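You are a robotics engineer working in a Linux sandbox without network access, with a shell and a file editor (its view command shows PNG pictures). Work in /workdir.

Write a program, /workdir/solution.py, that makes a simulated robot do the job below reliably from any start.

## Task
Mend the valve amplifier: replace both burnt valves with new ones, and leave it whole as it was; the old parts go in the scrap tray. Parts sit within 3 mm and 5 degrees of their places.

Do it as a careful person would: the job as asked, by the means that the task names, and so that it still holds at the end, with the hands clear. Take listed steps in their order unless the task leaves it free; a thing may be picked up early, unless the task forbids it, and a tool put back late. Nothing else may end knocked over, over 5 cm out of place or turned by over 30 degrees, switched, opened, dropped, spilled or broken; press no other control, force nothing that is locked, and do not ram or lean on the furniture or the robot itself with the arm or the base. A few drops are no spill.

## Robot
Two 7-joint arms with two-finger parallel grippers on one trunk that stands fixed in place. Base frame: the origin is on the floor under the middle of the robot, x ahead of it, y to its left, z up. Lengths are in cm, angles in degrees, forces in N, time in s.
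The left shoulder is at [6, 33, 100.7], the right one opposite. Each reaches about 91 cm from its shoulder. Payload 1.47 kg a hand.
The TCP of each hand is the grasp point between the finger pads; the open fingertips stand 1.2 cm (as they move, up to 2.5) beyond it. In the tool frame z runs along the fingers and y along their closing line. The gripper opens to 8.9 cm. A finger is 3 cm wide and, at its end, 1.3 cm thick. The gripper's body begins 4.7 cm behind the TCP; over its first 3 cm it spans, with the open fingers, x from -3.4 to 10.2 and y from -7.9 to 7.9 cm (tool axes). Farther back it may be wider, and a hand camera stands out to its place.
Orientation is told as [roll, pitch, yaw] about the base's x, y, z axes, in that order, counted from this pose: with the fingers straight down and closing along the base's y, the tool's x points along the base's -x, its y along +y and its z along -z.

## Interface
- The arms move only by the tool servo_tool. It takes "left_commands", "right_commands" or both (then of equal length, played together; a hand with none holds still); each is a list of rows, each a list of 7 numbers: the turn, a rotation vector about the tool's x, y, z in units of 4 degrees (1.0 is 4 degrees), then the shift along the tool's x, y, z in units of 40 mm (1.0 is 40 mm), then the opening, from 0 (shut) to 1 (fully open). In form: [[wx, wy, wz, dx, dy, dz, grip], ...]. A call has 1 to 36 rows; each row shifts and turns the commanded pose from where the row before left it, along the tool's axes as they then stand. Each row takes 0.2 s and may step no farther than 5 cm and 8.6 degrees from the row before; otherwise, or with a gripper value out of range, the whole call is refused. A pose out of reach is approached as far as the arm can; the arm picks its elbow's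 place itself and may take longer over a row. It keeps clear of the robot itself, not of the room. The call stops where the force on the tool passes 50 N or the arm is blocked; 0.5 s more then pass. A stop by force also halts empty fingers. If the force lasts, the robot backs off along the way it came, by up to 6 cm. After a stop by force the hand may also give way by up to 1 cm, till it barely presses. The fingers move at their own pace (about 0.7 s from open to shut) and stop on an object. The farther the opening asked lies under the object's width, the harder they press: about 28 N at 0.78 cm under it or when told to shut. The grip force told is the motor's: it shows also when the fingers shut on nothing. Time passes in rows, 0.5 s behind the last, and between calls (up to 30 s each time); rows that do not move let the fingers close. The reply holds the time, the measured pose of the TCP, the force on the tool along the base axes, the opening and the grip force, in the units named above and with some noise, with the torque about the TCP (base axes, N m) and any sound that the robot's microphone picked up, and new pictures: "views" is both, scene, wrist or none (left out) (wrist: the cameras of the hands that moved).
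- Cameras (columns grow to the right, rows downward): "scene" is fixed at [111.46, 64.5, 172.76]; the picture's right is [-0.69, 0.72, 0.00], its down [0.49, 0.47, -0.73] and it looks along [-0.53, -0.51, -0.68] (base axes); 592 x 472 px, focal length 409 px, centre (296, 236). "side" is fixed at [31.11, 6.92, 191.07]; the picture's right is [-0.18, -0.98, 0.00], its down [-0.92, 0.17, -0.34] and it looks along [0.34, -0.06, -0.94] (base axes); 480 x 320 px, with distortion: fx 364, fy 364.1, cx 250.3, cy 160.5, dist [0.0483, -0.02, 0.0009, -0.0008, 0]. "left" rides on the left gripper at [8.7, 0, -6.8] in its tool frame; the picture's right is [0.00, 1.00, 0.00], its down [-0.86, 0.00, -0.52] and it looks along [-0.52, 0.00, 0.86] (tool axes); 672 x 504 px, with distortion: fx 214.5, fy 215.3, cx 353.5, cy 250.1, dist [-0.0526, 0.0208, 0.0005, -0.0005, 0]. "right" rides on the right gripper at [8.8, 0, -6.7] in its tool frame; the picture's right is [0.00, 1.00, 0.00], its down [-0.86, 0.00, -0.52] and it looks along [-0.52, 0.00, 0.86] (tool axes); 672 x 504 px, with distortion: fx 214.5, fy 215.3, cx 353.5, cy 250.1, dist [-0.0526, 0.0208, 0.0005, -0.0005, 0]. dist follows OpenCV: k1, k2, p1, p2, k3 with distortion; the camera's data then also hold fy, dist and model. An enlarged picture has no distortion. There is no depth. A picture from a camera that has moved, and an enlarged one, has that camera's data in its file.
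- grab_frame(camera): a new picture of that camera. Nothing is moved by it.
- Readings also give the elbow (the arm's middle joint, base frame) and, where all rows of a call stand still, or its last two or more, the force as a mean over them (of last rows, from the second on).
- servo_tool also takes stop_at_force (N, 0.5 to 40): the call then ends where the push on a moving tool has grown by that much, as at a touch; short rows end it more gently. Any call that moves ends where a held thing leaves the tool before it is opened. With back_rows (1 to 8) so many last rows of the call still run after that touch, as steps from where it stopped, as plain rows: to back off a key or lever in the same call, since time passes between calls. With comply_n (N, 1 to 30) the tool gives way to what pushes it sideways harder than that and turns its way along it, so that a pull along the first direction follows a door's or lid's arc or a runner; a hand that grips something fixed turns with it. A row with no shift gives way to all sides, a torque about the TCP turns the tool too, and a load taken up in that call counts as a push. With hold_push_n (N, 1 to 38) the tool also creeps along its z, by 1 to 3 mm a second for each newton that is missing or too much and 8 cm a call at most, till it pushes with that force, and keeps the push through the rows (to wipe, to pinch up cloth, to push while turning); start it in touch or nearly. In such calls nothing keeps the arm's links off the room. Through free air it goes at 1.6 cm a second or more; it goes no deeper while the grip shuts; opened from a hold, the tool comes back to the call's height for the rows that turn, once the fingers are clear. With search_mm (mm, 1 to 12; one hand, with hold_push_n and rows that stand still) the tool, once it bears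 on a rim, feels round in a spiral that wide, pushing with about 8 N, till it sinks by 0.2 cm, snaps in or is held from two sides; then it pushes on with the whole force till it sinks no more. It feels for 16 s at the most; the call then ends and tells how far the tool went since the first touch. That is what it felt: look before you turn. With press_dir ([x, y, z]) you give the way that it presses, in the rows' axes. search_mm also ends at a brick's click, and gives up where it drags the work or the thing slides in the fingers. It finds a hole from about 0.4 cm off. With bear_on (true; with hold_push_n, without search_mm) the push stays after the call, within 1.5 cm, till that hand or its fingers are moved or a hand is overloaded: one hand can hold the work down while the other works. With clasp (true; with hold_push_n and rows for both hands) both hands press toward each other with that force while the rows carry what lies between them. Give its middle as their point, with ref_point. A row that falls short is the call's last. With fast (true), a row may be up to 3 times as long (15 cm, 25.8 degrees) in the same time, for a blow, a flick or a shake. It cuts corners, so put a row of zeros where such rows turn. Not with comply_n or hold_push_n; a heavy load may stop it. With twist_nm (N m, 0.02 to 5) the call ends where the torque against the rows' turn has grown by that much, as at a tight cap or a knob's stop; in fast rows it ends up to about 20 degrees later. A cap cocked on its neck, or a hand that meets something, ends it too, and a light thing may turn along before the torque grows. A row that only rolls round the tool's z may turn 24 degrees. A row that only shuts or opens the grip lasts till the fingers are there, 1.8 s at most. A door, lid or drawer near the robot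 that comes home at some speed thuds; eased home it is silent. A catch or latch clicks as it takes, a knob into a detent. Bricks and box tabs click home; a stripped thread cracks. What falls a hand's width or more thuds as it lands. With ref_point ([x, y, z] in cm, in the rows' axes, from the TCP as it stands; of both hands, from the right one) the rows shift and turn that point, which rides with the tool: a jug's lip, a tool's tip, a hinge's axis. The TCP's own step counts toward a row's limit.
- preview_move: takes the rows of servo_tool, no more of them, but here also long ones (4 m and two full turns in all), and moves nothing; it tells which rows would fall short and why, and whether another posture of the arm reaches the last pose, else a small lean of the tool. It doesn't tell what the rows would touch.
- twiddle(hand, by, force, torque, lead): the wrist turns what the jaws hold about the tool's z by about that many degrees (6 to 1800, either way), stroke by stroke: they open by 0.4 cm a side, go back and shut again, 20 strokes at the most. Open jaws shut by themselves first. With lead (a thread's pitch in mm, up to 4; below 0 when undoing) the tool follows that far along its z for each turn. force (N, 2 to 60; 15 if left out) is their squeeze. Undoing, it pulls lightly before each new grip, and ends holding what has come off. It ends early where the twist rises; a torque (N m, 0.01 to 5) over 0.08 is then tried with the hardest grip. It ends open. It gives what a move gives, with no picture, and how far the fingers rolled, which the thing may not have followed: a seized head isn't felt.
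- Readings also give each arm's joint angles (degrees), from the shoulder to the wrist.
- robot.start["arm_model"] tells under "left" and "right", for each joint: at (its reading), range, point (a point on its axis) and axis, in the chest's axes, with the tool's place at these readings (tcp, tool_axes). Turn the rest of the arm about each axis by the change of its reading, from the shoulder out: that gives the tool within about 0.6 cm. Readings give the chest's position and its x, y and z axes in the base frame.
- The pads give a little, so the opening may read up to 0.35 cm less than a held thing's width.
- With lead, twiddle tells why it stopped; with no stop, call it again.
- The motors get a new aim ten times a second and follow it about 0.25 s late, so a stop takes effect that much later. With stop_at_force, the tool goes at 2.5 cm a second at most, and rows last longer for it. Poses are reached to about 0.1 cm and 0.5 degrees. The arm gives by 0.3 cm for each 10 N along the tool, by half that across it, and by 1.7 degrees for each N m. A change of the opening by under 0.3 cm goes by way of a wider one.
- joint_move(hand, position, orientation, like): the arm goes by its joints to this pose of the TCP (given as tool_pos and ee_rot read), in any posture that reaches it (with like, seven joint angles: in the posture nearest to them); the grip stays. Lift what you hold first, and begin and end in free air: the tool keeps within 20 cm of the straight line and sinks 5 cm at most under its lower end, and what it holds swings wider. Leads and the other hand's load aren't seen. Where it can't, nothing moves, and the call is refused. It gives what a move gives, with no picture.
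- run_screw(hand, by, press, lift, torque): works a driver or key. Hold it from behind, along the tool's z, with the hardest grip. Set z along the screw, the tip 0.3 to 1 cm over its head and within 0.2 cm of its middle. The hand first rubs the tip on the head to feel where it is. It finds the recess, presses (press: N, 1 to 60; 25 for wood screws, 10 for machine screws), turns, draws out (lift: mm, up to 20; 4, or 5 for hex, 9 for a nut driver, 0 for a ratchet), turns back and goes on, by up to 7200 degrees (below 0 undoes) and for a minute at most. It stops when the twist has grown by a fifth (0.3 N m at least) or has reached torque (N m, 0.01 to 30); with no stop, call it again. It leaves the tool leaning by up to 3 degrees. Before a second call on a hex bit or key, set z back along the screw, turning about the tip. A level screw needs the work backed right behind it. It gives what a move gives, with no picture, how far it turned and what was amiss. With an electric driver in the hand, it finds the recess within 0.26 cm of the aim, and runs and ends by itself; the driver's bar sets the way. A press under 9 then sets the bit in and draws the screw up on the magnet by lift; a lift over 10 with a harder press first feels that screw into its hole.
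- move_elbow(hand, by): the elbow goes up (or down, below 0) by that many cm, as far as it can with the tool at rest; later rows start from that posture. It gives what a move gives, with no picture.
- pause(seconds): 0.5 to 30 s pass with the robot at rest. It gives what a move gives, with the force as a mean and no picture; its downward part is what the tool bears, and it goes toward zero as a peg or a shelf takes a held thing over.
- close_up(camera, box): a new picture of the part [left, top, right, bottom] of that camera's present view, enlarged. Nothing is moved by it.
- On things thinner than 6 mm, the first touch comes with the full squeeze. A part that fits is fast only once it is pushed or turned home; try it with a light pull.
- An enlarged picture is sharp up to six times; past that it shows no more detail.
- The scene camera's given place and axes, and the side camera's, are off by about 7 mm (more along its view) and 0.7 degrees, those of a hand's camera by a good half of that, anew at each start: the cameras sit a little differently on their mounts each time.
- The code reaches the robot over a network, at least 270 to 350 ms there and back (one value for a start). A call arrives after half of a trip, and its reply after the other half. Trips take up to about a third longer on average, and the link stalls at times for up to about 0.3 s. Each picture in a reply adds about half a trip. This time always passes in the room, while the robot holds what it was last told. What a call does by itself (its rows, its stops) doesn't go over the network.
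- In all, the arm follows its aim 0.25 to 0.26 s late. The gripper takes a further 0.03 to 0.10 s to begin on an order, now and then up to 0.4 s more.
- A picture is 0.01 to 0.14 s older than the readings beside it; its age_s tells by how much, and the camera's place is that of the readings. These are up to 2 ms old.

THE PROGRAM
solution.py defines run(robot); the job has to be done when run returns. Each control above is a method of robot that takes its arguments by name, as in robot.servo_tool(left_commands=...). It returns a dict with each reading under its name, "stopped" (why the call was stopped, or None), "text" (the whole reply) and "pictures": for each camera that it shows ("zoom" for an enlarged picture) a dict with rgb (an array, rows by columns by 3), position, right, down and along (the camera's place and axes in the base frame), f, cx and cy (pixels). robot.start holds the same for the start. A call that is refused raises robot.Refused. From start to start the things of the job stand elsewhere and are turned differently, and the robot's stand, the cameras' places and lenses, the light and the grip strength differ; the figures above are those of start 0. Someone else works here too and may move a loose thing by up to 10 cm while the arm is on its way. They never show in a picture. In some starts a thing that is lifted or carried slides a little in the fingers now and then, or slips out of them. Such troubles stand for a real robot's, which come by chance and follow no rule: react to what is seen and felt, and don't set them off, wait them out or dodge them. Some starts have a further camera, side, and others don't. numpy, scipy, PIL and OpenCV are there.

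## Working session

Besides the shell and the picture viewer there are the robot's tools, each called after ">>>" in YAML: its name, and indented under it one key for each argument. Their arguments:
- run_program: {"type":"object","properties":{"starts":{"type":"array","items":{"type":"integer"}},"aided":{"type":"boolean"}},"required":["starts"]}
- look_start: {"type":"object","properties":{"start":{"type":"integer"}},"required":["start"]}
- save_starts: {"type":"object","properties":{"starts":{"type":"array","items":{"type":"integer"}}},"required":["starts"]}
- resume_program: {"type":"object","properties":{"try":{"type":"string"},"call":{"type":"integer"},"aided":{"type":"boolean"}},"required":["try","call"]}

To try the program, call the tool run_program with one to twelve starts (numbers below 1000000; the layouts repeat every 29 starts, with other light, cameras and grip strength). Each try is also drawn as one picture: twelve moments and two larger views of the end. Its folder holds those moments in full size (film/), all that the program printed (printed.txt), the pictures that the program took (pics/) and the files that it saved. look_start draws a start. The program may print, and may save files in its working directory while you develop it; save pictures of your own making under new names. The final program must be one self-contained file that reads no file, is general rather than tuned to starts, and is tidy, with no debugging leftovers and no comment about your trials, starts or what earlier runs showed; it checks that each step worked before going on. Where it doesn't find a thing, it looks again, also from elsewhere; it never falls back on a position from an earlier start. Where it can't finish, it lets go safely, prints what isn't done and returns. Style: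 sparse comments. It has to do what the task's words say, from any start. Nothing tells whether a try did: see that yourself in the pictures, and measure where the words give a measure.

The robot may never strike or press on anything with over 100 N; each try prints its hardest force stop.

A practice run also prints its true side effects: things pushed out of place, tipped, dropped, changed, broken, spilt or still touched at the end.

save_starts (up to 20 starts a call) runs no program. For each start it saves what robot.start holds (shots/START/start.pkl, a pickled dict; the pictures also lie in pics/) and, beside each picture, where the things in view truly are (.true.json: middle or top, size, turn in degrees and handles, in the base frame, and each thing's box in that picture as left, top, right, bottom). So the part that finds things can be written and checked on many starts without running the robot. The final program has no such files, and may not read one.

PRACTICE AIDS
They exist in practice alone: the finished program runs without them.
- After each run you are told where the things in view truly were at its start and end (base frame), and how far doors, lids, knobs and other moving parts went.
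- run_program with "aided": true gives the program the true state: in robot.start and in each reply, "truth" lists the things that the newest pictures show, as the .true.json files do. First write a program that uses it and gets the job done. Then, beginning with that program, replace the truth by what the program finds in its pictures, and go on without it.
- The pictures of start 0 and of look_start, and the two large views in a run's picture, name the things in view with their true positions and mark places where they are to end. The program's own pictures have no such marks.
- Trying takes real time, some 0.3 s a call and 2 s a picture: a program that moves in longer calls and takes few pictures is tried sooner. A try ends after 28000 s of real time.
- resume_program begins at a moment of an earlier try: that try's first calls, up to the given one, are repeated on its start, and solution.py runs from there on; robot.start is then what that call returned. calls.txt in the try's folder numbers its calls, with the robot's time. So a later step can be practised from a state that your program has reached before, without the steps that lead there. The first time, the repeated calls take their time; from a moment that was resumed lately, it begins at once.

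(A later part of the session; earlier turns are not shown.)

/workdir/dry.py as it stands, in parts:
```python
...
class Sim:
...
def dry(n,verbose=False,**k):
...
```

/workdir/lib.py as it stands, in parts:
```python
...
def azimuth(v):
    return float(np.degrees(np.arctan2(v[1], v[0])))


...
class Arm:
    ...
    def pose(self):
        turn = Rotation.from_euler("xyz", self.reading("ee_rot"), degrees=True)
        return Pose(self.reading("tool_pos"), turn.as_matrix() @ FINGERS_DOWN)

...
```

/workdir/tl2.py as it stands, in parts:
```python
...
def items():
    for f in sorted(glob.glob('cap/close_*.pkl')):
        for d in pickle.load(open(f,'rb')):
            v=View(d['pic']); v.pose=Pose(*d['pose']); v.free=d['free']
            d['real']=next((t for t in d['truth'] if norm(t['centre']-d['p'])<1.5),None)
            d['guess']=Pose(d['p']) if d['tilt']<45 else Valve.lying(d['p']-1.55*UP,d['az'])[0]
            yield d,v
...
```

View /workdir/v/m2.png

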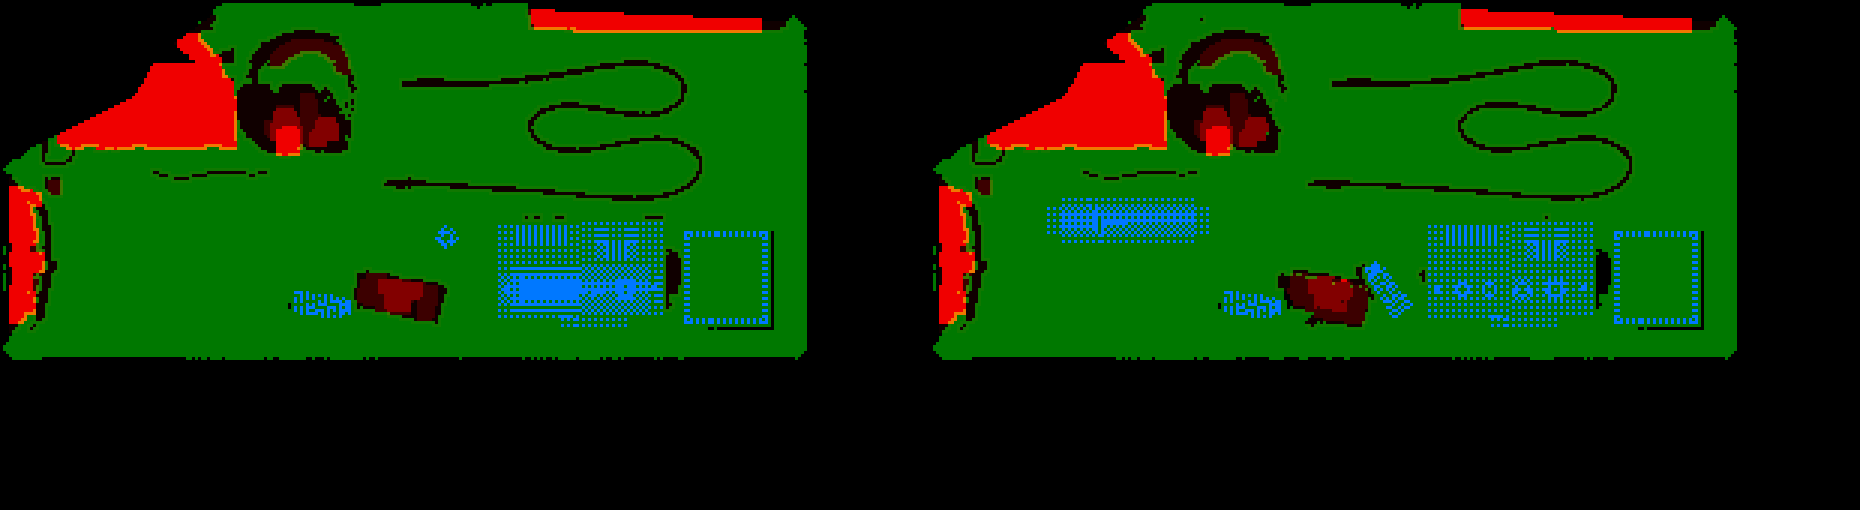

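```bash
cd /workdir; nproc; (python3 dry.py 'range(29)' > /tmp/d1.txt 2>&1 &  python3 dry.py 'range(29)' 'events=0.05' > /tmp/d2.txt 2>&1 & wait); cut -c1-230 /tmp/d1.txt; echo; cut -c1-330 /tmp/d2.txt
```

```text
2
0 OK  [59.8 -2. ] calls 138 pics 50 5s   
1 OK  [ 59.8 -12. ] calls 135 pics 50 5s   
2 OK  [59.8 -7. ] calls 135 pics 50 5s   
3 OK  [44.8 -7. ] calls 135 pics 50 5s   
4 OK  [59.8 -2. ] calls 135 pics 50 4s   
5 OK  [54.8 -2. ] calls 138 pics 50 5s   
6 OK  [49.8 -7. ] calls 137 pics 50 5s   
7 OK  [44.8 -2. ] calls 137 pics 50 5s   
8 OK  [54.8 -2. ] calls 135 pics 50 5s   
9 OK  [49.8 -7. ] calls 135 pics 50 5s   
10 OK  [54.8 -2. ] calls 135 pics 50 5s   
11 OK  [59.8 -2. ] calls 135 pics 50 5s   
12 OK  [49.8 -7. ] calls 135 pics 50 5s   
13 OK  [64.8 -2. ] calls 138 pics 50 5s   
14 OK  [54.8 -7. ] calls 135 pics 50 5s   
15 OK  [54.8 -2. ] calls 135 pics 50 5s   
16 OK  [54.8 -2. ] calls 135 pics 50 5s   
17 OK  [49.8 -2. ] calls 137 pics 50 5s   
18 OK  [49.8 -7. ] calls 137 pics 50 5s   
19 OK  [49.8 -2. ] calls 135 pics 50 5s   
20 OK  [64.8 -2. ] calls 138 pics 50 6s   
21 OK  [59.8 -2. ] calls 135 pics 50 5s   
22 OK  [64.8 -7. ] calls 135 pics 50 5s   
23 OK  [39.8 -7. ] calls 135 pics 50 5s   
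24 OK  [54.8 -2. ] calls 138 pics 50 5s   
25 OK  [49.8 -7. ] calls 135 pics 50 5s   
26 OK  [54.8 -2. ] calls 135 pics 50 5s   
27 OK  [64.8 -2. ] calls 139 pics 50 5s {'reach l': -1.0}  
28 OK  [ 54.8 -12. ] calls 138 pics 50 4s {'other hand': 3.1}  

0 OK  [59.8 -2. ] calls 139 pics 50 5s   
1 OK  [ 59.8 -12. ] calls 135 pics 50 5s   
2 OK  [59.8 -7. ] calls 135 pics 50 5s   
3 OK  [44.8 -7. ] calls 135 pics 50 5s   
4 OK  [59.8 -2. ] calls 135 pics 50 4s   
5 OK  [54.8 -2. ] calls 151 pics 55 5s  ['fitting new valve 1: the new valve is not where it was'] 
6 OK  [49.8 -7. ] calls 135 pics 50 5s   
7 OK  [44.8 -2. ] calls 137 pics 50 5s   
8 OK  [54.8 -2. ] calls 145 pics 53 5s  ['scrapping burnt valve 2: the scrap tray has been moved'] 
9 OK  [49.8 -7. ] calls 148 pics 55 5s  ['fitting new valve 1: the new valve is not where it was'] 
10 OK  [54.8 -2. ] calls 135 pics 50 4s   
11 OK  [59.8 -2. ] calls 135 pics 50 5s   
12 OK  [49.8 -7. ] calls 137 pics 50 5s   
13 OK  [64.8 -2. ] calls 152 pics 55 5s {'reach l': -1.0} ['fitting new valve 1: the new valve is not where it was'] 
14 OK  [54.8 -7. ] calls 148 pics 55 5s {'other hand': 0.8} ['fitting new valve 1: the new valve is not where it was'] 
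15 OK  [54.8 -2. ] calls 135 pics 50 5s   
16 OK  [54.8 -2. ] calls 135 pics 50 5s   
17 OK  [49.8 -2. ] calls 138 pics 50 5s   
18 OK  [49.8 -7. ] calls 149 pics 53 6s  ['scrapping burnt valve 2: the scrap tray has been moved'] 
19 OK  [49.8 -2. ] calls 163 pics 60 5s  ['fitting new valve 1: the new valve is not where it was', 'fitting new valve 2: the new valve is not where it was'] 
20 OK  [64.8 -2. ] calls 138 pics 50 5s   
21 OK  [59.8 -2. ] calls 149 pics 55 5s  ['fitting new valve 1: the new valve is not where it was'] 
22 OK  [64.8 -7. ] calls 135 pics 50 5s   
23 OK  [39.8 -7. ] calls 146 pics 53 5s  ['scrapping burnt valve 1: the scrap tray has been moved'] 
24 OK  [54.8 -2. ] calls 158 pics 55 6s  ['fitting new valve 2: the new valve is not where it was'] 
25 OK  [49.8 -7. ] calls 146 pics 54 5s  ['putting the cage back: the cage is not where it was'] 
26 OK  [54.8 -2. ] calls 135 pics 50 5s   
27 OK  [64.8 -2. ] calls 159 pics 55 6s  ['fitting new valve 1: the new valve is not where it was'] 
28 OK  [ 54.8 -12. ] calls 138 pics 50 5s {'other hand': 3.1}  
```

```bash
cd /workdir; cat > /tmp/t.py <<'EOF'
import dry, lib, traceback
f0=dry.Sim.flag
def flag(s,k,v):
    print(k,round(float(v),2),'call',s.n,{a:(p.p.round(),round(lib.azimuth(p.R[:,1])+90)) for a,p in s.pose.items()},[f.name for f in traceback.extract_stack()][-11:-2]); f0(s,k,v)
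dry.Sim.flag=flag
dry.dry(14,seed=14,events=0.05); dry.dry(28,seed=28); dry.dry(27,seed=27)
EOF
PYTHONPATH=. python3 /tmp/t.py | cut -c1-330
```

```text
Traceback (most recent call last):
  File "/tmp/t.py", line 1, in <module>
    import dry, lib, traceback
  File "/workdir/dry.py", line 2, in <module>
    import lib, pickle, util, sys, time, io, contextlib
  File "/workdir/lib.py", line 6, in <module>
    import cv2
ModuleNotFoundError: No module named 'cv2'
```

```bash
cd /workdir; cp /tmp/t.py t25.py; python3 t25.py | cut -c1-330
```

```text
14 OK  [54.8 -7. ] calls 148 pics 55 5s {'other hand': 0.8} ['fitting new valve 1: the new valve is not where it was', "other hand 3.49 call 96 {'left': (array([ 48., -13.,  99.]), 24), 'right': (array([ 35., -33., 119.]), 0)} ['take_new_valve', 'search', '<genexpr>', 'find_valves', 'face', 'travel', 'jump', 'call', 'joint_move'
28 OK  [ 54.8 -12. ] calls 138 pics 50 5s {'other hand': 3.1} ["other hand 3.1 call 103 {'left': (array([ 52., -19.,  97.]), -45), 'right': (array([ 35., -33., 119.]), 0)} ['fit_valve', 'take_new_valve', 'pick', 'travel', 'move', 'line', 'servo', 'call', 'servo_tool']"] 
27 OK  [64.8 -2. ] calls 139 pics 50 5s {'reach l': -1.0} ["reach l -1.0 call 105 {'left': (array([ 61., -11.,  97.]), 225), 'right': (array([ 35., -33., 119.]), 0)} ['attempt', 'fit_valve', 'take_new_valve', 'pick', 'travel', 'move', 'line', 'servo', 'call']"] 
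```

>>> run_program:
  starts: [348,372,375,349,351,354,361,362,368,371,376,365]
  aided: true

```text
start 348: the program ran to its end; ended at 379 s after 234 calls; force stops 0; side effects: none; picture: runs/029_start348/film.png
truly, at the start (base frame, cm): valve cage middle [56.6, -2.0, 86.2], turned -90.0 degrees; small valve middle [56.6, 6.1, 83.0], turned -90.0 degrees; small valve middle [56.6, 1.4, 83.0], turned -90.0 degrees; power valve middle [62.2, 29.2, 79.5], turned 70.0 degrees; power valve middle [65.0, 18.0, 76.6], turned 95.0 degrees; burnt valve middle [56.6, -4.0, 83.9], turned -90.0 degrees; burnt valve middle [56.6, -9.5, 83.9], turned -90.0 degrees; scrap tray top [58.0, -26.5, 75.4], turned -90.0 degrees; valve holder middle [53.4, 24.4, 76.3], turned -75.0 degrees; valve amplifier treble knob middle [51.5, -8.2, 77.6], turned to 150.0 degrees (shut 0.0, open 300.0); valve amplifier bass knob middle [51.5, -4.1, 77.6], turned to 150.0 degrees (shut 0.0, open 300.0); valve amplifier gain knob middle [51.5, 0.1, 77.6], turned to 150.0 degrees (shut 0.0, open 300.0); valve amplifier middle [59.8, -2.0, 80.8], turned -90.0 degrees; scrap tray middle [58.0, -26.5, 76.5], turned -90.0 degrees
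truly, at the end (base frame, cm): valve cage middle [56.6, -2.1, 86.2], turned -90.0 degrees; small valve middle [56.6, 6.1, 83.0], turned -90.0 degrees; small valve middle [56.6, 1.4, 83.0], turned -90.0 degrees; power valve middle [56.6, -4.0, 83.9], turned 10.0 degrees; power valve middle [56.6, -9.5, 83.9], turned -3.0 degrees; burnt valve middle [61.1, -23.4, 79.9], turned -135.0 degrees; burnt valve middle [55.5, -29.2, 79.9], turned -135.0 degrees; scrap tray top [58.0, -26.5, 75.4], turned -90.0 degrees
truly, parts that move: valve amplifier treble knob turns from 0 (shut) to 300 (open) degrees: 150 at the start, 150 to 150 on the way, 150 at the end; valve amplifier bass knob turns from 0 (shut) to 300 (open) degrees: 150 at the start, 150 to 150 on the way, 150 at the end; valve amplifier gain knob turns from 0 (shut) to 300 (open) degrees: 150 at the start, 150 to 150 on the way, 150 at the end; channel four fader slides from 0 (shut) to 56 (open) mm: -0 at the start, -0 to -0 on the way, -0 at the end; main fader slides from 0 (shut) to 56 (open) mm: 40 at the start, 40 to 40 on the way, 40 at the end; channel three fader slides from 0 (shut) to 56 (open) mm: 28 at the start, 28 to 28 on the way, 28 at the end; channel two fader slides from 0 (shut) to 56 (open) mm: -0 at the start, -0 to -0 on the way, -0 at the end; channel one fader slides from 0 (shut) to 56 (open) mm: 4 at the start, 4 to 4 on the way, 4 at the end
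putting the cage back: the cage is not where it was
The amplifier is mended.

start 372: the program ran to its end; ended at 392 s after 241 calls; force stops 0; side effects: none; picture: runs/029_start372/film.png
truly, at the start (base frame, cm): valve cage middle [51.6, -2.0, 86.2], turned -90.0 degrees; small valve middle [51.6, 6.1, 83.0], turned -90.0 degrees; small valve middle [51.6, 1.4, 83.0], turned -90.0 degrees; power valve middle [60.2, 20.3, 79.5], turned -142.0 degrees; power valve middle [48.9, 40.9, 76.6], turned -11.0 degrees; burnt valve middle [51.6, -4.0, 83.9], turned -90.0 degrees; burnt valve middle [51.6, -9.5, 83.9], turned -90.0 degrees; scrap tray top [53.0, -26.5, 75.4], turned -90.0 degrees; valve amplifier treble knob middle [46.5, -8.2, 77.6], turned to 150.0 degrees (shut 0.0, open 300.0); valve amplifier bass knob middle [46.5, -4.1, 77.6], turned to 150.0 degrees (shut 0.0, open 300.0); valve amplifier gain knob middle [46.5, 0.1, 77.6], turned to 150.0 degrees (shut 0.0, open 300.0); valve amplifier middle [54.8, -2.0, 80.8], turned -90.0 degrees; scrap tray middle [53.0, -26.5, 76.5], turned -90.0 degrees; valve holder middle [50.4, 28.1, 76.3], turned -100.0 degrees; straight instrument plug middle [69.0, 28.3, 75.6], turned 0.0 degrees
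truly, at the end (base frame, cm): valve cage middle [51.6, -1.9, 86.2], turned -90.0 degrees; small valve middle [51.6, 6.1, 83.0], turned -90.0 degrees; small valve middle [51.6, 1.4, 83.0], turned -90.0 degrees; power valve middle [51.6, -9.5, 83.9], turned -157.0 degrees; power valve middle [51.6, -4.0, 84.0], turned -31.0 degrees; burnt valve middle [55.9, -23.7, 79.9], turned -94.0 degrees; burnt valve middle [50.4, -29.0, 79.9], turned -90.0 degrees; scrap tray top [53.0, -26.5, 75.4], turned -90.0 degrees
truly, parts that move: valve amplifier treble knob turns from 0 (shut) to 300 (open) degrees: 150 at the start, 150 to 150 on the way, 150 at the end; valve amplifier bass knob turns from 0 (shut) to 300 (open) degrees: 150 at the start, 150 to 150 on the way, 150 at the end; valve amplifier gain knob turns from 0 (shut) to 300 (open) degrees: 150 at the start, 150 to 150 on the way, 150 at the end; channel four fader slides from 0 (shut) to 56 (open) mm: -0 at the start, -0 to -0 on the way, -0 at the end; main fader slides from 0 (shut) to 56 (open) mm: 40 at the start, 40 to 40 on the way, 40 at the end; channel three fader slides from 0 (shut) to 56 (open) mm: 28 at the start, 28 to 28 on the way, 28 at the end; channel two fader slides from 0 (shut) to 56 (open) mm: -0 at the start, -0 to -0 on the way, -0 at the end; channel four pan knob turns from 0 (shut) to 300 (open) degrees: 179 at the start, 179 to 179 on the way, 179 at the end
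taking the cage off: the cage slipped out of the fingers
The amplifier is mended.

start 375: the program ran to its end; ended at 362 s after 221 calls; force stops 0; side effects: none; picture: runs/029_start375/film.png
truly, at the start (base frame, cm): valve cage middle [61.6, -2.0, 86.2], turned -90.0 degrees; small valve middle [61.6, 6.1, 83.0], turned -90.0 degrees; small valve middle [61.6, 1.4, 83.0], turned -90.0 degrees; power valve middle [52.9, 31.9, 79.5], turned 117.0 degrees; power valve middle [57.2, 15.1, 76.6], turned 94.0 degrees; burnt valve middle [61.6, -4.0, 83.9], turned -90.0 degrees; burnt valve middle [61.6, -9.5, 83.9], turned -90.0 degrees; scrap tray top [63.0, -26.5, 75.4], turned -90.0 degrees; valve amplifier treble knob middle [56.5, -8.2, 77.6], turned to 150.0 degrees (shut 0.0, open 300.0); valve amplifier gain knob middle [56.5, 0.1, 77.6], turned to 150.0 degrees (shut 0.0, open 300.0); valve amplifier bass knob middle [56.5, -4.1, 77.6], turned to 150.0 degrees (shut 0.0, open 300.0)
truly, at the end (base frame, cm): valve cage middle [61.7, -2.0, 86.2], turned -90.0 degrees; small valve middle [61.6, 6.1, 83.0], turned -90.0 degrees; small valve middle [61.6, 1.4, 83.0], turned -90.0 degrees; power valve middle [61.6, -4.0, 83.9], turned 57.0 degrees; power valve middle [61.6, -9.5, 83.9], turned 33.0 degrees; burnt valve middle [66.3, -23.5, 79.9], turned -106.0 degrees; burnt valve middle [60.6, -29.0, 79.9], turned -105.0 degrees; scrap tray top [63.0, -26.5, 75.4], turned -90.0 degrees
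truly, parts that move: valve amplifier treble knob turns from 0 (shut) to 300 (open) degrees: 150 at the start, 150 to 150 on the way, 150 at the end; valve amplifier gain knob turns from 0 (shut) to 300 (open) degrees: 150 at the start, 150 to 150 on the way, 150 at the end; valve amplifier bass knob turns from 0 (shut) to 300 (open) degrees: 150 at the start, 150 to 150 on the way, 150 at the end; amplifier power button slides from 0 (shut) to 2 (open) mm: -0 at the start, -0 to -0 on the way, -0 at the end; channel four fader slides from 0 (shut) to 56 (open) mm: -0 at the start, -0 to -0 on the way, -0 at the end; main fader slides from 0 (shut) to 56 (open) mm: 40 at the start, 40 to 40 on the way, 40 at the end; channel three fader slides from 0 (shut) to 56 (open) mm: 28 at the start, 28 to 28 on the way, 28 at the end; channel two fader slides from 0 (shut) to 56 (open) mm: -0 at the start, -0 to -0 on the way, -0 at the end
The amplifier is mended.

start 349: the program ran to its end; ended at 345 s after 216 calls; force stops 0; side effects: none; picture: runs/029_start349/film.png
truly, at the start (base frame, cm): valve cage middle [56.6, -12.0, 86.2], turned -90.0 degrees; small valve middle [56.6, -3.9, 83.0], turned -90.0 degrees; small valve middle [56.6, -8.6, 83.0], turned -90.0 degrees; power valve middle [47.1, 15.3, 79.5], turned -102.0 degrees; power valve middle [60.2, 11.0, 79.5], turned 161.0 degrees; burnt valve middle [56.6, -14.0, 83.9], turned -90.0 degrees; burnt valve middle [56.6, -19.5, 83.9], turned -90.0 degrees; scrap tray top [58.0, -36.5, 75.4], turned -90.0 degrees; valve holder middle [54.0, 13.0, 76.3], turned -90.0 degrees; valve amplifier treble knob middle [51.5, -18.2, 77.6], turned to 150.0 degrees (shut 0.0, open 300.0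); valve amplifier bass knob middle [51.5, -14.1, 77.6], turned to 150.0 degrees (shut 0.0, open 300.0); valve amplifier gain knob middle [51.5, -9.9, 77.6], turned to 150.0 degrees (shut 0.0, open 300.0); valve amplifier middle [59.8, -12.0, 80.8], turned -90.0 degrees
truly, at the end (base frame, cm): valve cage middle [56.6, -12.0, 86.2], turned -90.0 degrees; small valve middle [56.6, -3.9, 83.0], turned -90.0 degrees; small valve middle [56.6, -8.6, 83.0], turned -90.0 degrees; power valve middle [56.6, -14.0, 83.9], turned -150.0 degrees; power valve middle [56.6, -19.5, 83.9], turned 146.0 degrees; burnt valve middle [61.1, -33.5, 79.9], turned -105.0 degrees; burnt valve middle [55.4, -39.2, 79.9], turned -150.0 degrees; scrap tray top [58.0, -36.5, 75.4], turned -90.0 degrees
truly, parts that move: valve amplifier treble knob turns from 0 (shut) to 300 (open) degrees: 150 at the start, 150 to 150 on the way, 150 at the end; valve amplifier bass knob turns from 0 (shut) to 300 (open) degrees: 150 at the start, 150 to 150 on the way, 150 at the end; valve amplifier gain knob turns from 0 (shut) to 300 (open) degrees: 150 at the start, 150 to 150 on the way, 150 at the end; channel four fader slides from 0 (shut) to 56 (open) mm: -0 at the start, -0 to -0 on the way, -0 at the end; main fader slides from 0 (shut) to 56 (open) mm: 40 at the start, 40 to 40 on the way, 40 at the end; channel three fader slides from 0 (shut) to 56 (open) mm: 28 at the start, 28 to 28 on the way, 28 at the end; channel two fader slides from 0 (shut) to 56 (open) mm: -0 at the start, -0 to -0 on the way, -0 at the end; channel one fader slides from 0 (shut) to 56 (open) mm: 4 at the start, 4 to 4 on the way, 4 at the end
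The amplifier is mended.

start 351: the program ran to its end; ended at 339 s after 213 calls; force stops 0; side effects: none; picture: runs/029_start351/film.png
truly, at the start (base frame, cm): valve cage middle [41.6, -7.0, 86.2], turned -90.0 degrees; small valve middle [41.6, 1.1, 83.0], turned -90.0 degrees; small valve middle [41.6, -3.6, 83.0], turned -90.0 degrees; power valve middle [48.0, 15.7, 79.5], turned 28.0 degrees; power valve middle [44.8, 25.9, 79.5], turned 161.0 degrees; burnt valve middle [41.6, -9.0, 83.9], turned -90.0 degrees; burnt valve middle [41.6, -14.5, 83.9], turned -90.0 degrees; scrap tray top [43.0, -31.5, 75.4], turned -90.0 degrees; valve amplifier treble knob middle [36.5, -13.2, 77.6], turned to 150.0 degrees (shut 0.0, open 300.0); scrap tray middle [43.0, -31.5, 76.5], turned -90.0 degrees; valve amplifier bass knob middle [36.5, -9.1, 77.6], turned to 150.0 degrees (shut 0.0, open 300.0); valve amplifier middle [44.8, -7.0, 80.8], turned -90.0 degrees; valve amplifier gain knob middle [36.5, -4.9, 77.6], turned to 150.0 degrees (shut 0.0, open 300.0); valve holder middle [39.0, 18.0, 76.3], turned -90.0 degrees; straight instrument plug middle [59.0, 23.3, 75.6], turned 0.0 degrees; instrument cord middle [67.5, -7.6, 75.3]
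truly, at the end (base frame, cm): valve cage middle [41.6, -6.9, 86.2], turned -90.0 degrees; small valve middle [41.6, 1.1, 83.0], turned -90.0 degrees; small valve middle [41.6, -3.6, 83.0], turned -90.0 degrees; power valve middle [41.6, -14.5, 83.9], turned -2.0 degrees; power valve middle [41.6, -9.0, 83.9], turned 116.0 degrees; burnt valve middle [46.0, -28.3, 79.9], turned -105.0 degrees; burnt valve middle [40.5, -34.1, 79.9], turned -105.0 degrees; scrap tray top [43.0, -31.5, 75.4], turned -90.0 degrees; scrap tray middle [43.0, -31.5, 76.5], turned -90.0 degrees
truly, parts that move: valve amplifier treble knob turns from 0 (shut) to 300 (open) degrees: 150 at the start, 150 to 150 on the way, 150 at the end; valve amplifier bass knob turns from 0 (shut) to 300 (open) degrees: 150 at the start, 150 to 150 on the way, 150 at the end; valve amplifier gain knob turns from 0 (shut) to 300 (open) degrees: 150 at the start, 150 to 150 on the way, 150 at the end; amplifier treble knob turns from 0 (shut) to 300 (open) degrees: 150 at the start, 150 to 150 on the way, 150 at the end; amplifier bass knob turns from 0 (shut) to 300 (open) degrees: 150 at the start, 150 to 150 on the way, 150 at the end; channel four fader slides from 0 (shut) to 56 (open) mm: -0 at the start, -0 to -0 on the way, -0 at the end; channel three fader slides from 0 (shut) to 56 (open) mm: 28 at the start, 28 to 28 on the way, 28 at the end; channel two fader slides from 0 (shut) to 56 (open) mm: -0 at the start, -0 to -0 on the way, -0 at the end
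The amplifier is mended.

start 354: the program ran to its end; ended at 346 s after 213 calls; force stops 0; side effects: none; picture: runs/029_start354/film.png
truly, at the start (base frame, cm): valve cage middle [46.6, -7.0, 86.2], turned -90.0 degrees; small valve middle [46.6, 1.1, 83.0], turned -90.0 degrees; small valve middle [46.6, -3.6, 83.0], turned -90.0 degrees; power valve middle [49.2, 29.9, 79.5], turned -130.0 degrees; power valve middle [53.8, 10.0, 79.5], turned -162.0 degrees; burnt valve middle [46.6, -9.0, 83.9], turned -90.0 degrees; burnt valve middle [46.6, -14.5, 83.9], turned -90.0 degrees; scrap tray top [48.0, -31.5, 75.4], turned -90.0 degrees; valve amplifier treble knob middle [41.5, -13.2, 77.6], turned to 150.0 degrees (shut 0.0, open 300.0); valve holder middle [44.0, 18.0, 76.3], turned -90.0 degrees; valve amplifier bass knob middle [41.5, -9.1, 77.6], turned to 150.0 degrees (shut 0.0, open 300.0); valve amplifier middle [49.8, -7.0, 80.8], turned -90.0 degrees; scrap tray middle [48.0, -31.5, 76.5], turned -90.0 degrees; valve amplifier gain knob middle [41.5, -4.9, 77.6], turned to 150.0 degrees (shut 0.0, open 300.0); straight instrument plug middle [64.0, 23.3, 75.6], turned 0.0 degrees
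truly, at the end (base frame, cm): valve cage middle [46.6, -7.1, 86.2], turned -90.0 degrees; small valve middle [46.6, 1.1, 83.0], turned -90.0 degrees; small valve middle [46.6, -3.6, 83.0], turned -90.0 degrees; power valve middle [46.6, -9.0, 83.9], turned 170.0 degrees; power valve middle [46.6, -14.5, 83.9], turned -132.0 degrees; burnt valve middle [51.2, -28.5, 79.9], turned -135.0 degrees; burnt valve middle [45.4, -34.0, 79.9], turned -150.0 degrees; scrap tray top [48.0, -31.5, 75.4], turned -90.0 degrees; scrap tray middle [48.0, -31.5, 76.5], turned -90.0 degrees
truly, parts that move: valve amplifier treble knob turns from 0 (shut) to 300 (open) degrees: 150 at the start, 150 to 150 on the way, 150 at the end; valve amplifier bass knob turns from 0 (shut) to 300 (open) degrees: 150 at the start, 150 to 150 on the way, 150 at the end; valve amplifier gain knob turns from 0 (shut) to 300 (open) degrees: 150 at the start, 150 to 150 on the way, 150 at the end; channel four fader slides from 0 (shut) to 56 (open) mm: -0 at the start, -0 to -0 on the way, -0 at the end; channel three fader slides from 0 (shut) to 56 (open) mm: 28 at the start, 28 to 28 on the way, 28 at the end; channel two fader slides from 0 (shut) to 56 (open) mm: -0 at the start, -0 to -0 on the way, -0 at the end; channel one fader slides from 0 (shut) to 56 (open) mm: 4 at the start, 4 to 4 on the way, 4 at the end; main fader slides from 0 (shut) to 56 (open) mm: 40 at the start, 40 to 40 on the way, 40 at the end
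The amplifier is mended.

start 361: the program ran to its end; ended at 347 s after 218 calls; force stops 0; side effects: none; picture: runs/029_start361/film.png
truly, at the start (base frame, cm): valve cage middle [61.6, -2.0, 86.2], turned -90.0 degrees; small valve middle [61.6, 6.1, 83.0], turned -90.0 degrees; small valve middle [61.6, 1.4, 83.0], turned -90.0 degrees; power valve middle [57.0, 32.6, 79.5], turned 90.0 degrees; power valve middle [68.0, 15.0, 79.5], turned -110.0 degrees; burnt valve middle [61.6, -4.0, 83.9], turned -90.0 degrees; burnt valve middle [61.6, -9.5, 83.9], turned -90.0 degrees; scrap tray top [63.0, -26.5, 75.4], turned -90.0 degrees; valve holder middle [61.0, 20.7, 76.3], turned -69.0 degrees; valve amplifier treble knob middle [56.5, -8.2, 77.6], turned to 150.0 degrees (shut 0.0, open 300.0); valve amplifier gain knob middle [56.5, 0.1, 77.6], turned to 150.0 degrees (shut 0.0, open 300.0); valve amplifier bass knob middle [56.5, -4.1, 77.6], turned to 150.0 degrees (shut 0.0, open 300.0); valve amplifier middle [64.8, -2.0, 80.8], turned -90.0 degrees; scrap tray middle [63.0, -26.5, 76.5], turned -90.0 degrees
truly, at the end (base frame, cm): valve cage middle [61.6, -1.9, 86.2], turned -90.0 degrees; small valve middle [61.6, 6.1, 83.0], turned -90.0 degrees; small valve middle [61.6, 1.4, 83.0], turned -90.0 degrees; power valve middle [61.6, -4.0, 83.9], turned 30.0 degrees; power valve middle [61.6, -9.5, 83.9], turned -110.0 degrees; burnt valve middle [66.2, -23.6, 79.9], turned -136.0 degrees; burnt valve middle [60.5, -29.1, 79.9], turned -105.0 degrees; scrap tray top [63.0, -26.5, 75.4], turned -90.0 degrees
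truly, parts that move: valve amplifier treble knob turns from 0 (shut) to 300 (open) degrees: 150 at the start, 150 to 150 on the way, 150 at the end; valve amplifier gain knob turns from 0 (shut) to 300 (open) degrees: 150 at the start, 150 to 150 on the way, 150 at the end; valve amplifier bass knob turns from 0 (shut) to 300 (open) degrees: 150 at the start, 150 to 150 on the way, 150 at the end; channel four fader slides from 0 (shut) to 56 (open) mm: -0 at the start, -0 to -0 on the way, -0 at the end; main fader slides from 0 (shut) to 56 (open) mm: 40 at the start, 40 to 40 on the way, 40 at the end; channel three fader slides from 0 (shut) to 56 (open) mm: 28 at the start, 28 to 28 on the way, 28 at the end; channel two fader slides from 0 (shut) to 56 (open) mm: -0 at the start, -0 to -0 on the way, -0 at the end; channel one fader slides from 0 (shut) to 56 (open) mm: 4 at the start, 4 to 4 on the way, 4 at the end
The amplifier is mended.

start 362: the program ran to its end; ended at 327 s after 209 calls; force stops 0; side effects: none; picture: runs/029_start362/film.png
truly, at the start (base frame, cm): valve cage middle [51.6, -7.0, 86.2], turned -90.0 degrees; small valve middle [51.6, 1.1, 83.0], turned -90.0 degrees; small valve middle [51.6, -3.6, 83.0], turned -90.0 degrees; power valve middle [43.6, -7.8, 79.5], turned -175.0 degrees; power valve middle [44.6, 18.4, 79.5], turned -84.0 degrees; burnt valve middle [51.6, -9.0, 83.9], turned -90.0 degrees; burnt valve middle [51.6, -14.5, 83.9], turned -90.0 degrees; scrap tray top [53.0, -31.5, 75.4], turned -90.0 degrees; scrap tray middle [53.0, -31.5, 76.5], turned -90.0 degrees; valve amplifier treble knob middle [46.5, -13.2, 77.6], turned to 150.0 degrees (shut 0.0, open 300.0); valve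 amplifier bass knob middle [46.5, -9.1, 77.6], turned to 150.0 degrees (shut 0.0, open 300.0); valve holder middle [48.9, 15.6, 76.3], turned -103.0 degrees; valve amplifier gain knob middle [46.5, -4.9, 77.6], turned to 150.0 degrees (shut 0.0, open 300.0); valve amplifier middle [54.8, -7.0, 80.8], turned -90.0 degrees
truly, at the end (base frame, cm): valve cage middle [51.6, -7.0, 86.2], turned -90.0 degrees; small valve middle [51.6, 1.1, 83.0], turned -90.0 degrees; small valve middle [51.6, -3.6, 83.0], turned -90.0 degrees; power valve middle [51.6, -14.5, 83.9], turned 155.0 degrees; power valve middle [51.6, -9.0, 83.9], turned -130.0 degrees; burnt valve middle [56.3, -28.3, 79.9], turned -105.0 degrees; burnt valve middle [50.7, -34.1, 79.9], turned -150.0 degrees; scrap tray top [53.0, -31.5, 75.4], turned -90.0 degrees
truly, parts that move: valve amplifier treble knob turns from 0 (shut) to 300 (open) degrees: 150 at the start, 150 to 150 on the way, 150 at the end; valve amplifier bass knob turns from 0 (shut) to 300 (open) degrees: 150 at the start, 150 to 150 on the way, 150 at the end; valve amplifier gain knob turns from 0 (shut) to 300 (open) degrees: 150 at the start, 150 to 150 on the way, 150 at the end; amplifier treble knob turns from 0 (shut) to 300 (open) degrees: 150 at the start, 150 to 150 on the way, 150 at the end; channel four fader slides from 0 (shut) to 56 (open) mm: -0 at the start, -0 to -0 on the way, -0 at the end; channel three fader slides from 0 (shut) to 56 (open) mm: 28 at the start, 28 to 28 on the way, 28 at the end; channel two fader slides from 0 (shut) to 56 (open) mm: -0 at the start, -0 to -0 on the way, -0 at the end; channel one fader slides from 0 (shut) to 56 (open) mm: 4 at the start, 4 to 4 on the way, 4 at the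 end
The amplifier is mended.

start 368: the program ran to its end; ended at 327 s after 217 calls; force stops 0; side effects: none; picture: runs/029_start368/film.png
truly, at the start (base frame, cm): valve cage middle [61.6, -2.0, 86.2], turned -90.0 degrees; small valve middle [61.6, 6.1, 83.0], turned -90.0 degrees; small valve middle [61.6, 1.4, 83.0], turned -90.0 degrees; power valve middle [54.0, 9.5, 79.5], turned 18.0 degrees; power valve middle [66.7, 31.4, 79.5], turned 8.0 degrees; burnt valve middle [61.6, -4.0, 83.9], turned -90.0 degrees; burnt valve middle [61.6, -9.5, 83.9], turned -90.0 degrees; scrap tray top [63.0, -26.5, 75.4], turned -90.0 degrees; valve amplifier treble knob middle [56.5, -8.2, 77.6], turned to 150.0 degrees (shut 0.0, open 300.0); valve amplifier bass knob middle [56.5, -4.1, 77.6], turned to 150.0 degrees (shut 0.0, open 300.0); valve amplifier gain knob middle [56.5, 0.1, 77.6], turned to 150.0 degrees (shut 0.0, open 300.0); valve holder middle [59.0, 23.0, 76.3], turned -90.0 degrees; valve amplifier middle [64.8, -2.0, 80.8], turned -90.0 degrees; scrap tray middle [63.0, -26.5, 76.5], turned -90.0 degrees
truly, at the end (base frame, cm): valve cage middle [61.6, -2.0, 86.2], turned -90.0 degrees; small valve middle [61.6, 1.4, 83.0], turned -90.0 degrees; power valve middle [61.6, -9.5, 83.9], turned 4.0 degrees; power valve middle [61.6, -4.0, 83.9], turned -52.0 degrees; burnt valve middle [66.2, -23.5, 79.9], turned -136.0 degrees; burnt valve middle [60.4, -29.4, 79.9], turned -106.0 degrees; scrap tray top [63.0, -26.5, 75.4], turned -90.0 degrees
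truly, parts that move: valve amplifier treble knob turns from 0 (shut) to 300 (open) degrees: 150 at the start, 150 to 150 on the way, 150 at the end; valve amplifier bass knob turns from 0 (shut) to 300 (open) degrees: 150 at the start, 150 to 150 on the way, 150 at the end; valve amplifier gain knob turns from 0 (shut) to 300 (open) degrees: 150 at the start, 150 to 150 on the way, 150 at the end; channel four fader slides from 0 (shut) to 56 (open) mm: -0 at the start, -0 to -0 on the way, -0 at the end; main fader slides from 0 (shut) to 56 (open) mm: 40 at the start, 40 to 40 on the way, 40 at the end; channel three fader slides from 0 (shut) to 56 (open) mm: 28 at the start, 28 to 28 on the way, 28 at the end; channel two fader slides from 0 (shut) to 56 (open) mm: -0 at the start, -0 to -0 on the way, -0 at the end; channel one fader slides from 0 (shut) to 56 (open) mm: 4 at the start, 4 to 4 on the way, 4 at the end
The amplifier is mended.

start 371: the program ran to its end; ended at 347 s after 212 calls; force stops 0; side effects: none; picture: runs/029_start371/film.png
truly, at the start (base frame, cm): valve cage middle [36.6, -7.0, 86.2], turned -90.0 degrees; small valve middle [36.6, 1.1, 83.0], turned -90.0 degrees; small valve middle [36.6, -3.6, 83.0], turned -90.0 degrees; power valve middle [34.8, 31.1, 79.5], turned -165.0 degrees; power valve middle [28.6, -8.4, 79.5], turned -107.0 degrees; burnt valve middle [36.6, -9.0, 83.9], turned -90.0 degrees; burnt valve middle [36.6, -14.5, 83.9], turned -90.0 degrees; scrap tray top [38.0, -31.5, 75.4], turned -90.0 degrees; scrap tray middle [38.0, -31.5, 76.5], turned -90.0 degrees; valve holder middle [34.0, 18.0, 76.3], turned -90.0 degrees; valve amplifier middle [39.8, -7.0, 80.8], turned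 -90.0 degrees; valve amplifier treble knob middle [31.5, -13.2, 77.6], turned to 150.0 degrees (shut 0.0, open 300.0); valve amplifier gain knob middle [31.5, -4.9, 77.6], turned to 150.0 degrees (shut 0.0, open 300.0); instrument cord middle [62.5, -7.6, 75.3]; valve amplifier bass knob middle [31.5, -9.1, 77.6], turned to 150.0 degrees (shut 0.0, open 300.0); straight instrument plug middle [54.0, 23.3, 75.6], turned 0.0 degrees
truly, at the end (base frame, cm): valve cage middle [36.6, -7.1, 86.2], turned -90.0 degrees; small valve middle [36.6, 1.1, 83.0], turned -90.0 degrees; small valve middle [36.6, -3.6, 83.0], turned -90.0 degrees; power valve middle [36.6, -9.0, 83.9], turned 135.0 degrees; power valve middle [36.6, -14.5, 83.9], turned -122.0 degrees; burnt valve middle [41.2, -28.5, 79.9], turned -90.0 degrees; burnt valve middle [35.4, -34.0, 79.9], turned -105.0 degrees; scrap tray top [38.0, -31.5, 75.4], turned -90.0 degrees; scrap tray middle [38.0, -31.5, 76.5], turned -90.0 degrees
truly, parts that move: valve amplifier treble knob turns from 0 (shut) to 300 (open) degrees: 150 at the start, 150 to 150 on the way, 150 at the end; valve amplifier gain knob turns from 0 (shut) to 300 (open) degrees: 150 at the start, 150 to 150 on the way, 150 at the end; valve amplifier bass knob turns from 0 (shut) to 300 (open) degrees: 150 at the start, 150 to 150 on the way, 150 at the end; amplifier treble knob turns from 0 (shut) to 300 (open) degrees: 150 at the start, 150 to 150 on the way, 150 at the end; channel four fader slides from 0 (shut) to 56 (open) mm: -0 at the start, -0 to -0 on the way, -0 at the end; main fader slides from 0 (shut) to 56 (open) mm: 40 at the start, 40 to 40 on the way, 40 at the end; channel three fader slides from 0 (shut) to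 56 (open) mm: 28 at the start, 28 to 28 on the way, 28 at the end; channel two fader slides from 0 (shut) to 56 (open) mm: -0 at the start, -0 to -0 on the way, -0 at the end
The amplifier is mended.

start 376: the program ran to its end; ended at 399 s after 254 calls; force stops 0; side effects: none; picture: runs/029_start376/film.png
truly, at the start (base frame, cm): valve cage middle [51.6, -12.0, 86.2], turned -90.0 degrees; small valve middle [51.6, -3.9, 83.0], turned -90.0 degrees; small valve middle [51.6, -8.6, 83.0], turned -90.0 degrees; power valve middle [42.0, 8.9, 79.5], turned -139.0 degrees; power valve middle [50.2, 26.0, 79.5], turned 162.0 degrees; burnt valve middle [51.6, -14.0, 83.9], turned -90.0 degrees; burnt valve middle [51.6, -19.5, 83.9], turned -90.0 degrees; scrap tray top [53.0, -36.5, 75.4], turned -90.0 degrees; scrap tray middle [53.0, -36.5, 76.5], turned -90.0 degrees; valve amplifier treble knob middle [46.5, -18.2, 77.6], turned to 150.0 degrees (shut 0.0, open 300.0); valve amplifier bass knob middle [46.5, -14.1, 77.6], turned to 150.0 degrees (shut 0.0, open 300.0); valve amplifier middle [54.8, -12.0, 80.8], turned -90.0 degrees; valve holder middle [49.0, 13.0, 76.3], turned -90.0 degrees; valve amplifier gain knob middle [46.5, -9.9, 77.6], turned to 150.0 degrees (shut 0.0, open 300.0)
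truly, at the end (base frame, cm): valve cage middle [51.7, -12.0, 86.2], turned -90.0 degrees; small valve middle [51.6, -3.9, 83.0], turned -90.0 degrees; small valve middle [51.6, -8.6, 83.0], turned -90.0 degrees; power valve middle [51.6, -19.5, 83.9], turned -139.0 degrees; power valve middle [51.6, -14.0, 83.9], turned 116.0 degrees; burnt valve middle [56.4, -33.6, 79.9], turned -150.0 degrees; burnt valve middle [50.5, -38.9, 79.9], turned -105.0 degrees; scrap tray top [53.0, -36.5, 75.4], turned -90.0 degrees
truly, parts that move: valve amplifier treble knob turns from 0 (shut) to 300 (open) degrees: 150 at the start, 150 to 150 on the way, 150 at the end; valve amplifier bass knob turns from 0 (shut) to 300 (open) degrees: 150 at the start, 150 to 150 on the way, 150 at the end; valve amplifier gain knob turns from 0 (shut) to 300 (open) degrees: 150 at the start, 150 to 150 on the way, 150 at the end; channel four fader slides from 0 (shut) to 56 (open) mm: -0 at the start, -0 to -0 on the way, -0 at the end; channel three fader slides from 0 (shut) to 56 (open) mm: 28 at the start, 28 to 28 on the way, 28 at the end; channel two fader slides from 0 (shut) to 56 (open) mm: -0 at the start, -0 to -0 on the way, -0 at the end; channel one fader slides from 0 (shut) to 56 (open) mm: 4 at the start, 4 to 4 on the way, 4 at the end; main fader slides from 0 (shut) to 56 (open) mm: 40 at the start, 40 to 40 on the way, 40 at the end
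putting the cage back: the cage slipped out of the fingers
putting the cage back: the cage is not where it was
The amplifier is mended.

start 365: the program ran to its end; ended at 336 s after 209 calls; force stops 0; side effects: none; picture: runs/029_start365/film.png
truly, at the start (base frame, cm): valve cage middle [46.6, -2.0, 86.2], turned -90.0 degrees; small valve middle [46.6, 6.1, 83.0], turned -90.0 degrees; small valve middle [46.6, 1.4, 83.0], turned -90.0 degrees; power valve middle [38.2, 20.3, 79.5], turned -112.0 degrees; power valve middle [47.6, 36.0, 79.5], turned 160.0 degrees; burnt valve middle [46.6, -4.0, 83.9], turned -90.0 degrees; burnt valve middle [46.6, -9.5, 83.9], turned -90.0 degrees; scrap tray top [48.0, -26.5, 75.4], turned -90.0 degrees; valve amplifier treble knob middle [41.5, -8.2, 77.6], turned to 150.0 degrees (shut 0.0, open 300.0); scrap tray middle [48.0, -26.5, 76.5], turned -90.0 degrees; valve amplifier bass knob middle [41.5, -4.1, 77.6], turned to 150.0 degrees (shut 0.0, open 300.0); valve amplifier middle [49.8, -2.0, 80.8], turned -90.0 degrees; valve amplifier gain knob middle [41.5, 0.1, 77.6], turned to 150.0 degrees (shut 0.0, open 300.0); valve holder middle [48.4, 28.3, 76.3], turned -122.0 degrees; instrument cord middle [72.5, -2.6, 75.3]; straight instrument plug middle [64.0, 28.3, 75.6], turned 0.0 degrees
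truly, at the end (base frame, cm): valve cage middle [46.6, -1.9, 86.2], turned -90.0 degrees; small valve middle [46.6, 6.1, 83.0], turned -90.0 degrees; small valve middle [46.6, 1.4, 83.0], turned -90.0 degrees; power valve middle [46.6, -9.5, 83.9], turned -127.0 degrees; power valve middle [46.6, -4.0, 83.9], turned 100.0 degrees; burnt valve middle [51.1, -23.5, 79.9], turned -90.0 degrees; burnt valve middle [45.6, -29.1, 79.9], turned -135.0 degrees; scrap tray top [48.0, -26.5, 75.4], turned -90.0 degrees; valve holder middle [48.4, 28.3, 76.3], turned -122.0 degrees
truly, parts that move: valve amplifier treble knob turns from 0 (shut) to 300 (open) degrees: 150 at the start, 150 to 150 on the way, 150 at the end; valve amplifier bass knob turns from 0 (shut) to 300 (open) degrees: 150 at the start, 150 to 150 on the way, 150 at the end; valve amplifier gain knob turns from 0 (shut) to 300 (open) degrees: 150 at the start, 150 to 150 on the way, 150 at the end; channel four fader slides from 0 (shut) to 56 (open) mm: -0 at the start, -0 to -0 on the way, -0 at the end; main fader slides from 0 (shut) to 56 (open) mm: 40 at the start, 40 to 40 on the way, 40 at the end; channel three fader slides from 0 (shut) to 56 (open) mm: 28 at the start, 28 to 28 on the way, 28 at the end; channel two fader slides from 0 (shut) to 56 (open) mm: -0 at the start, -0 to -0 on the way, -0 at the end; channel four pan knob turns from 0 (shut) to 300 (open) degrees: 179 at the start, 179 to 179 on the way, 179 at the end
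The amplifier is mended.
```

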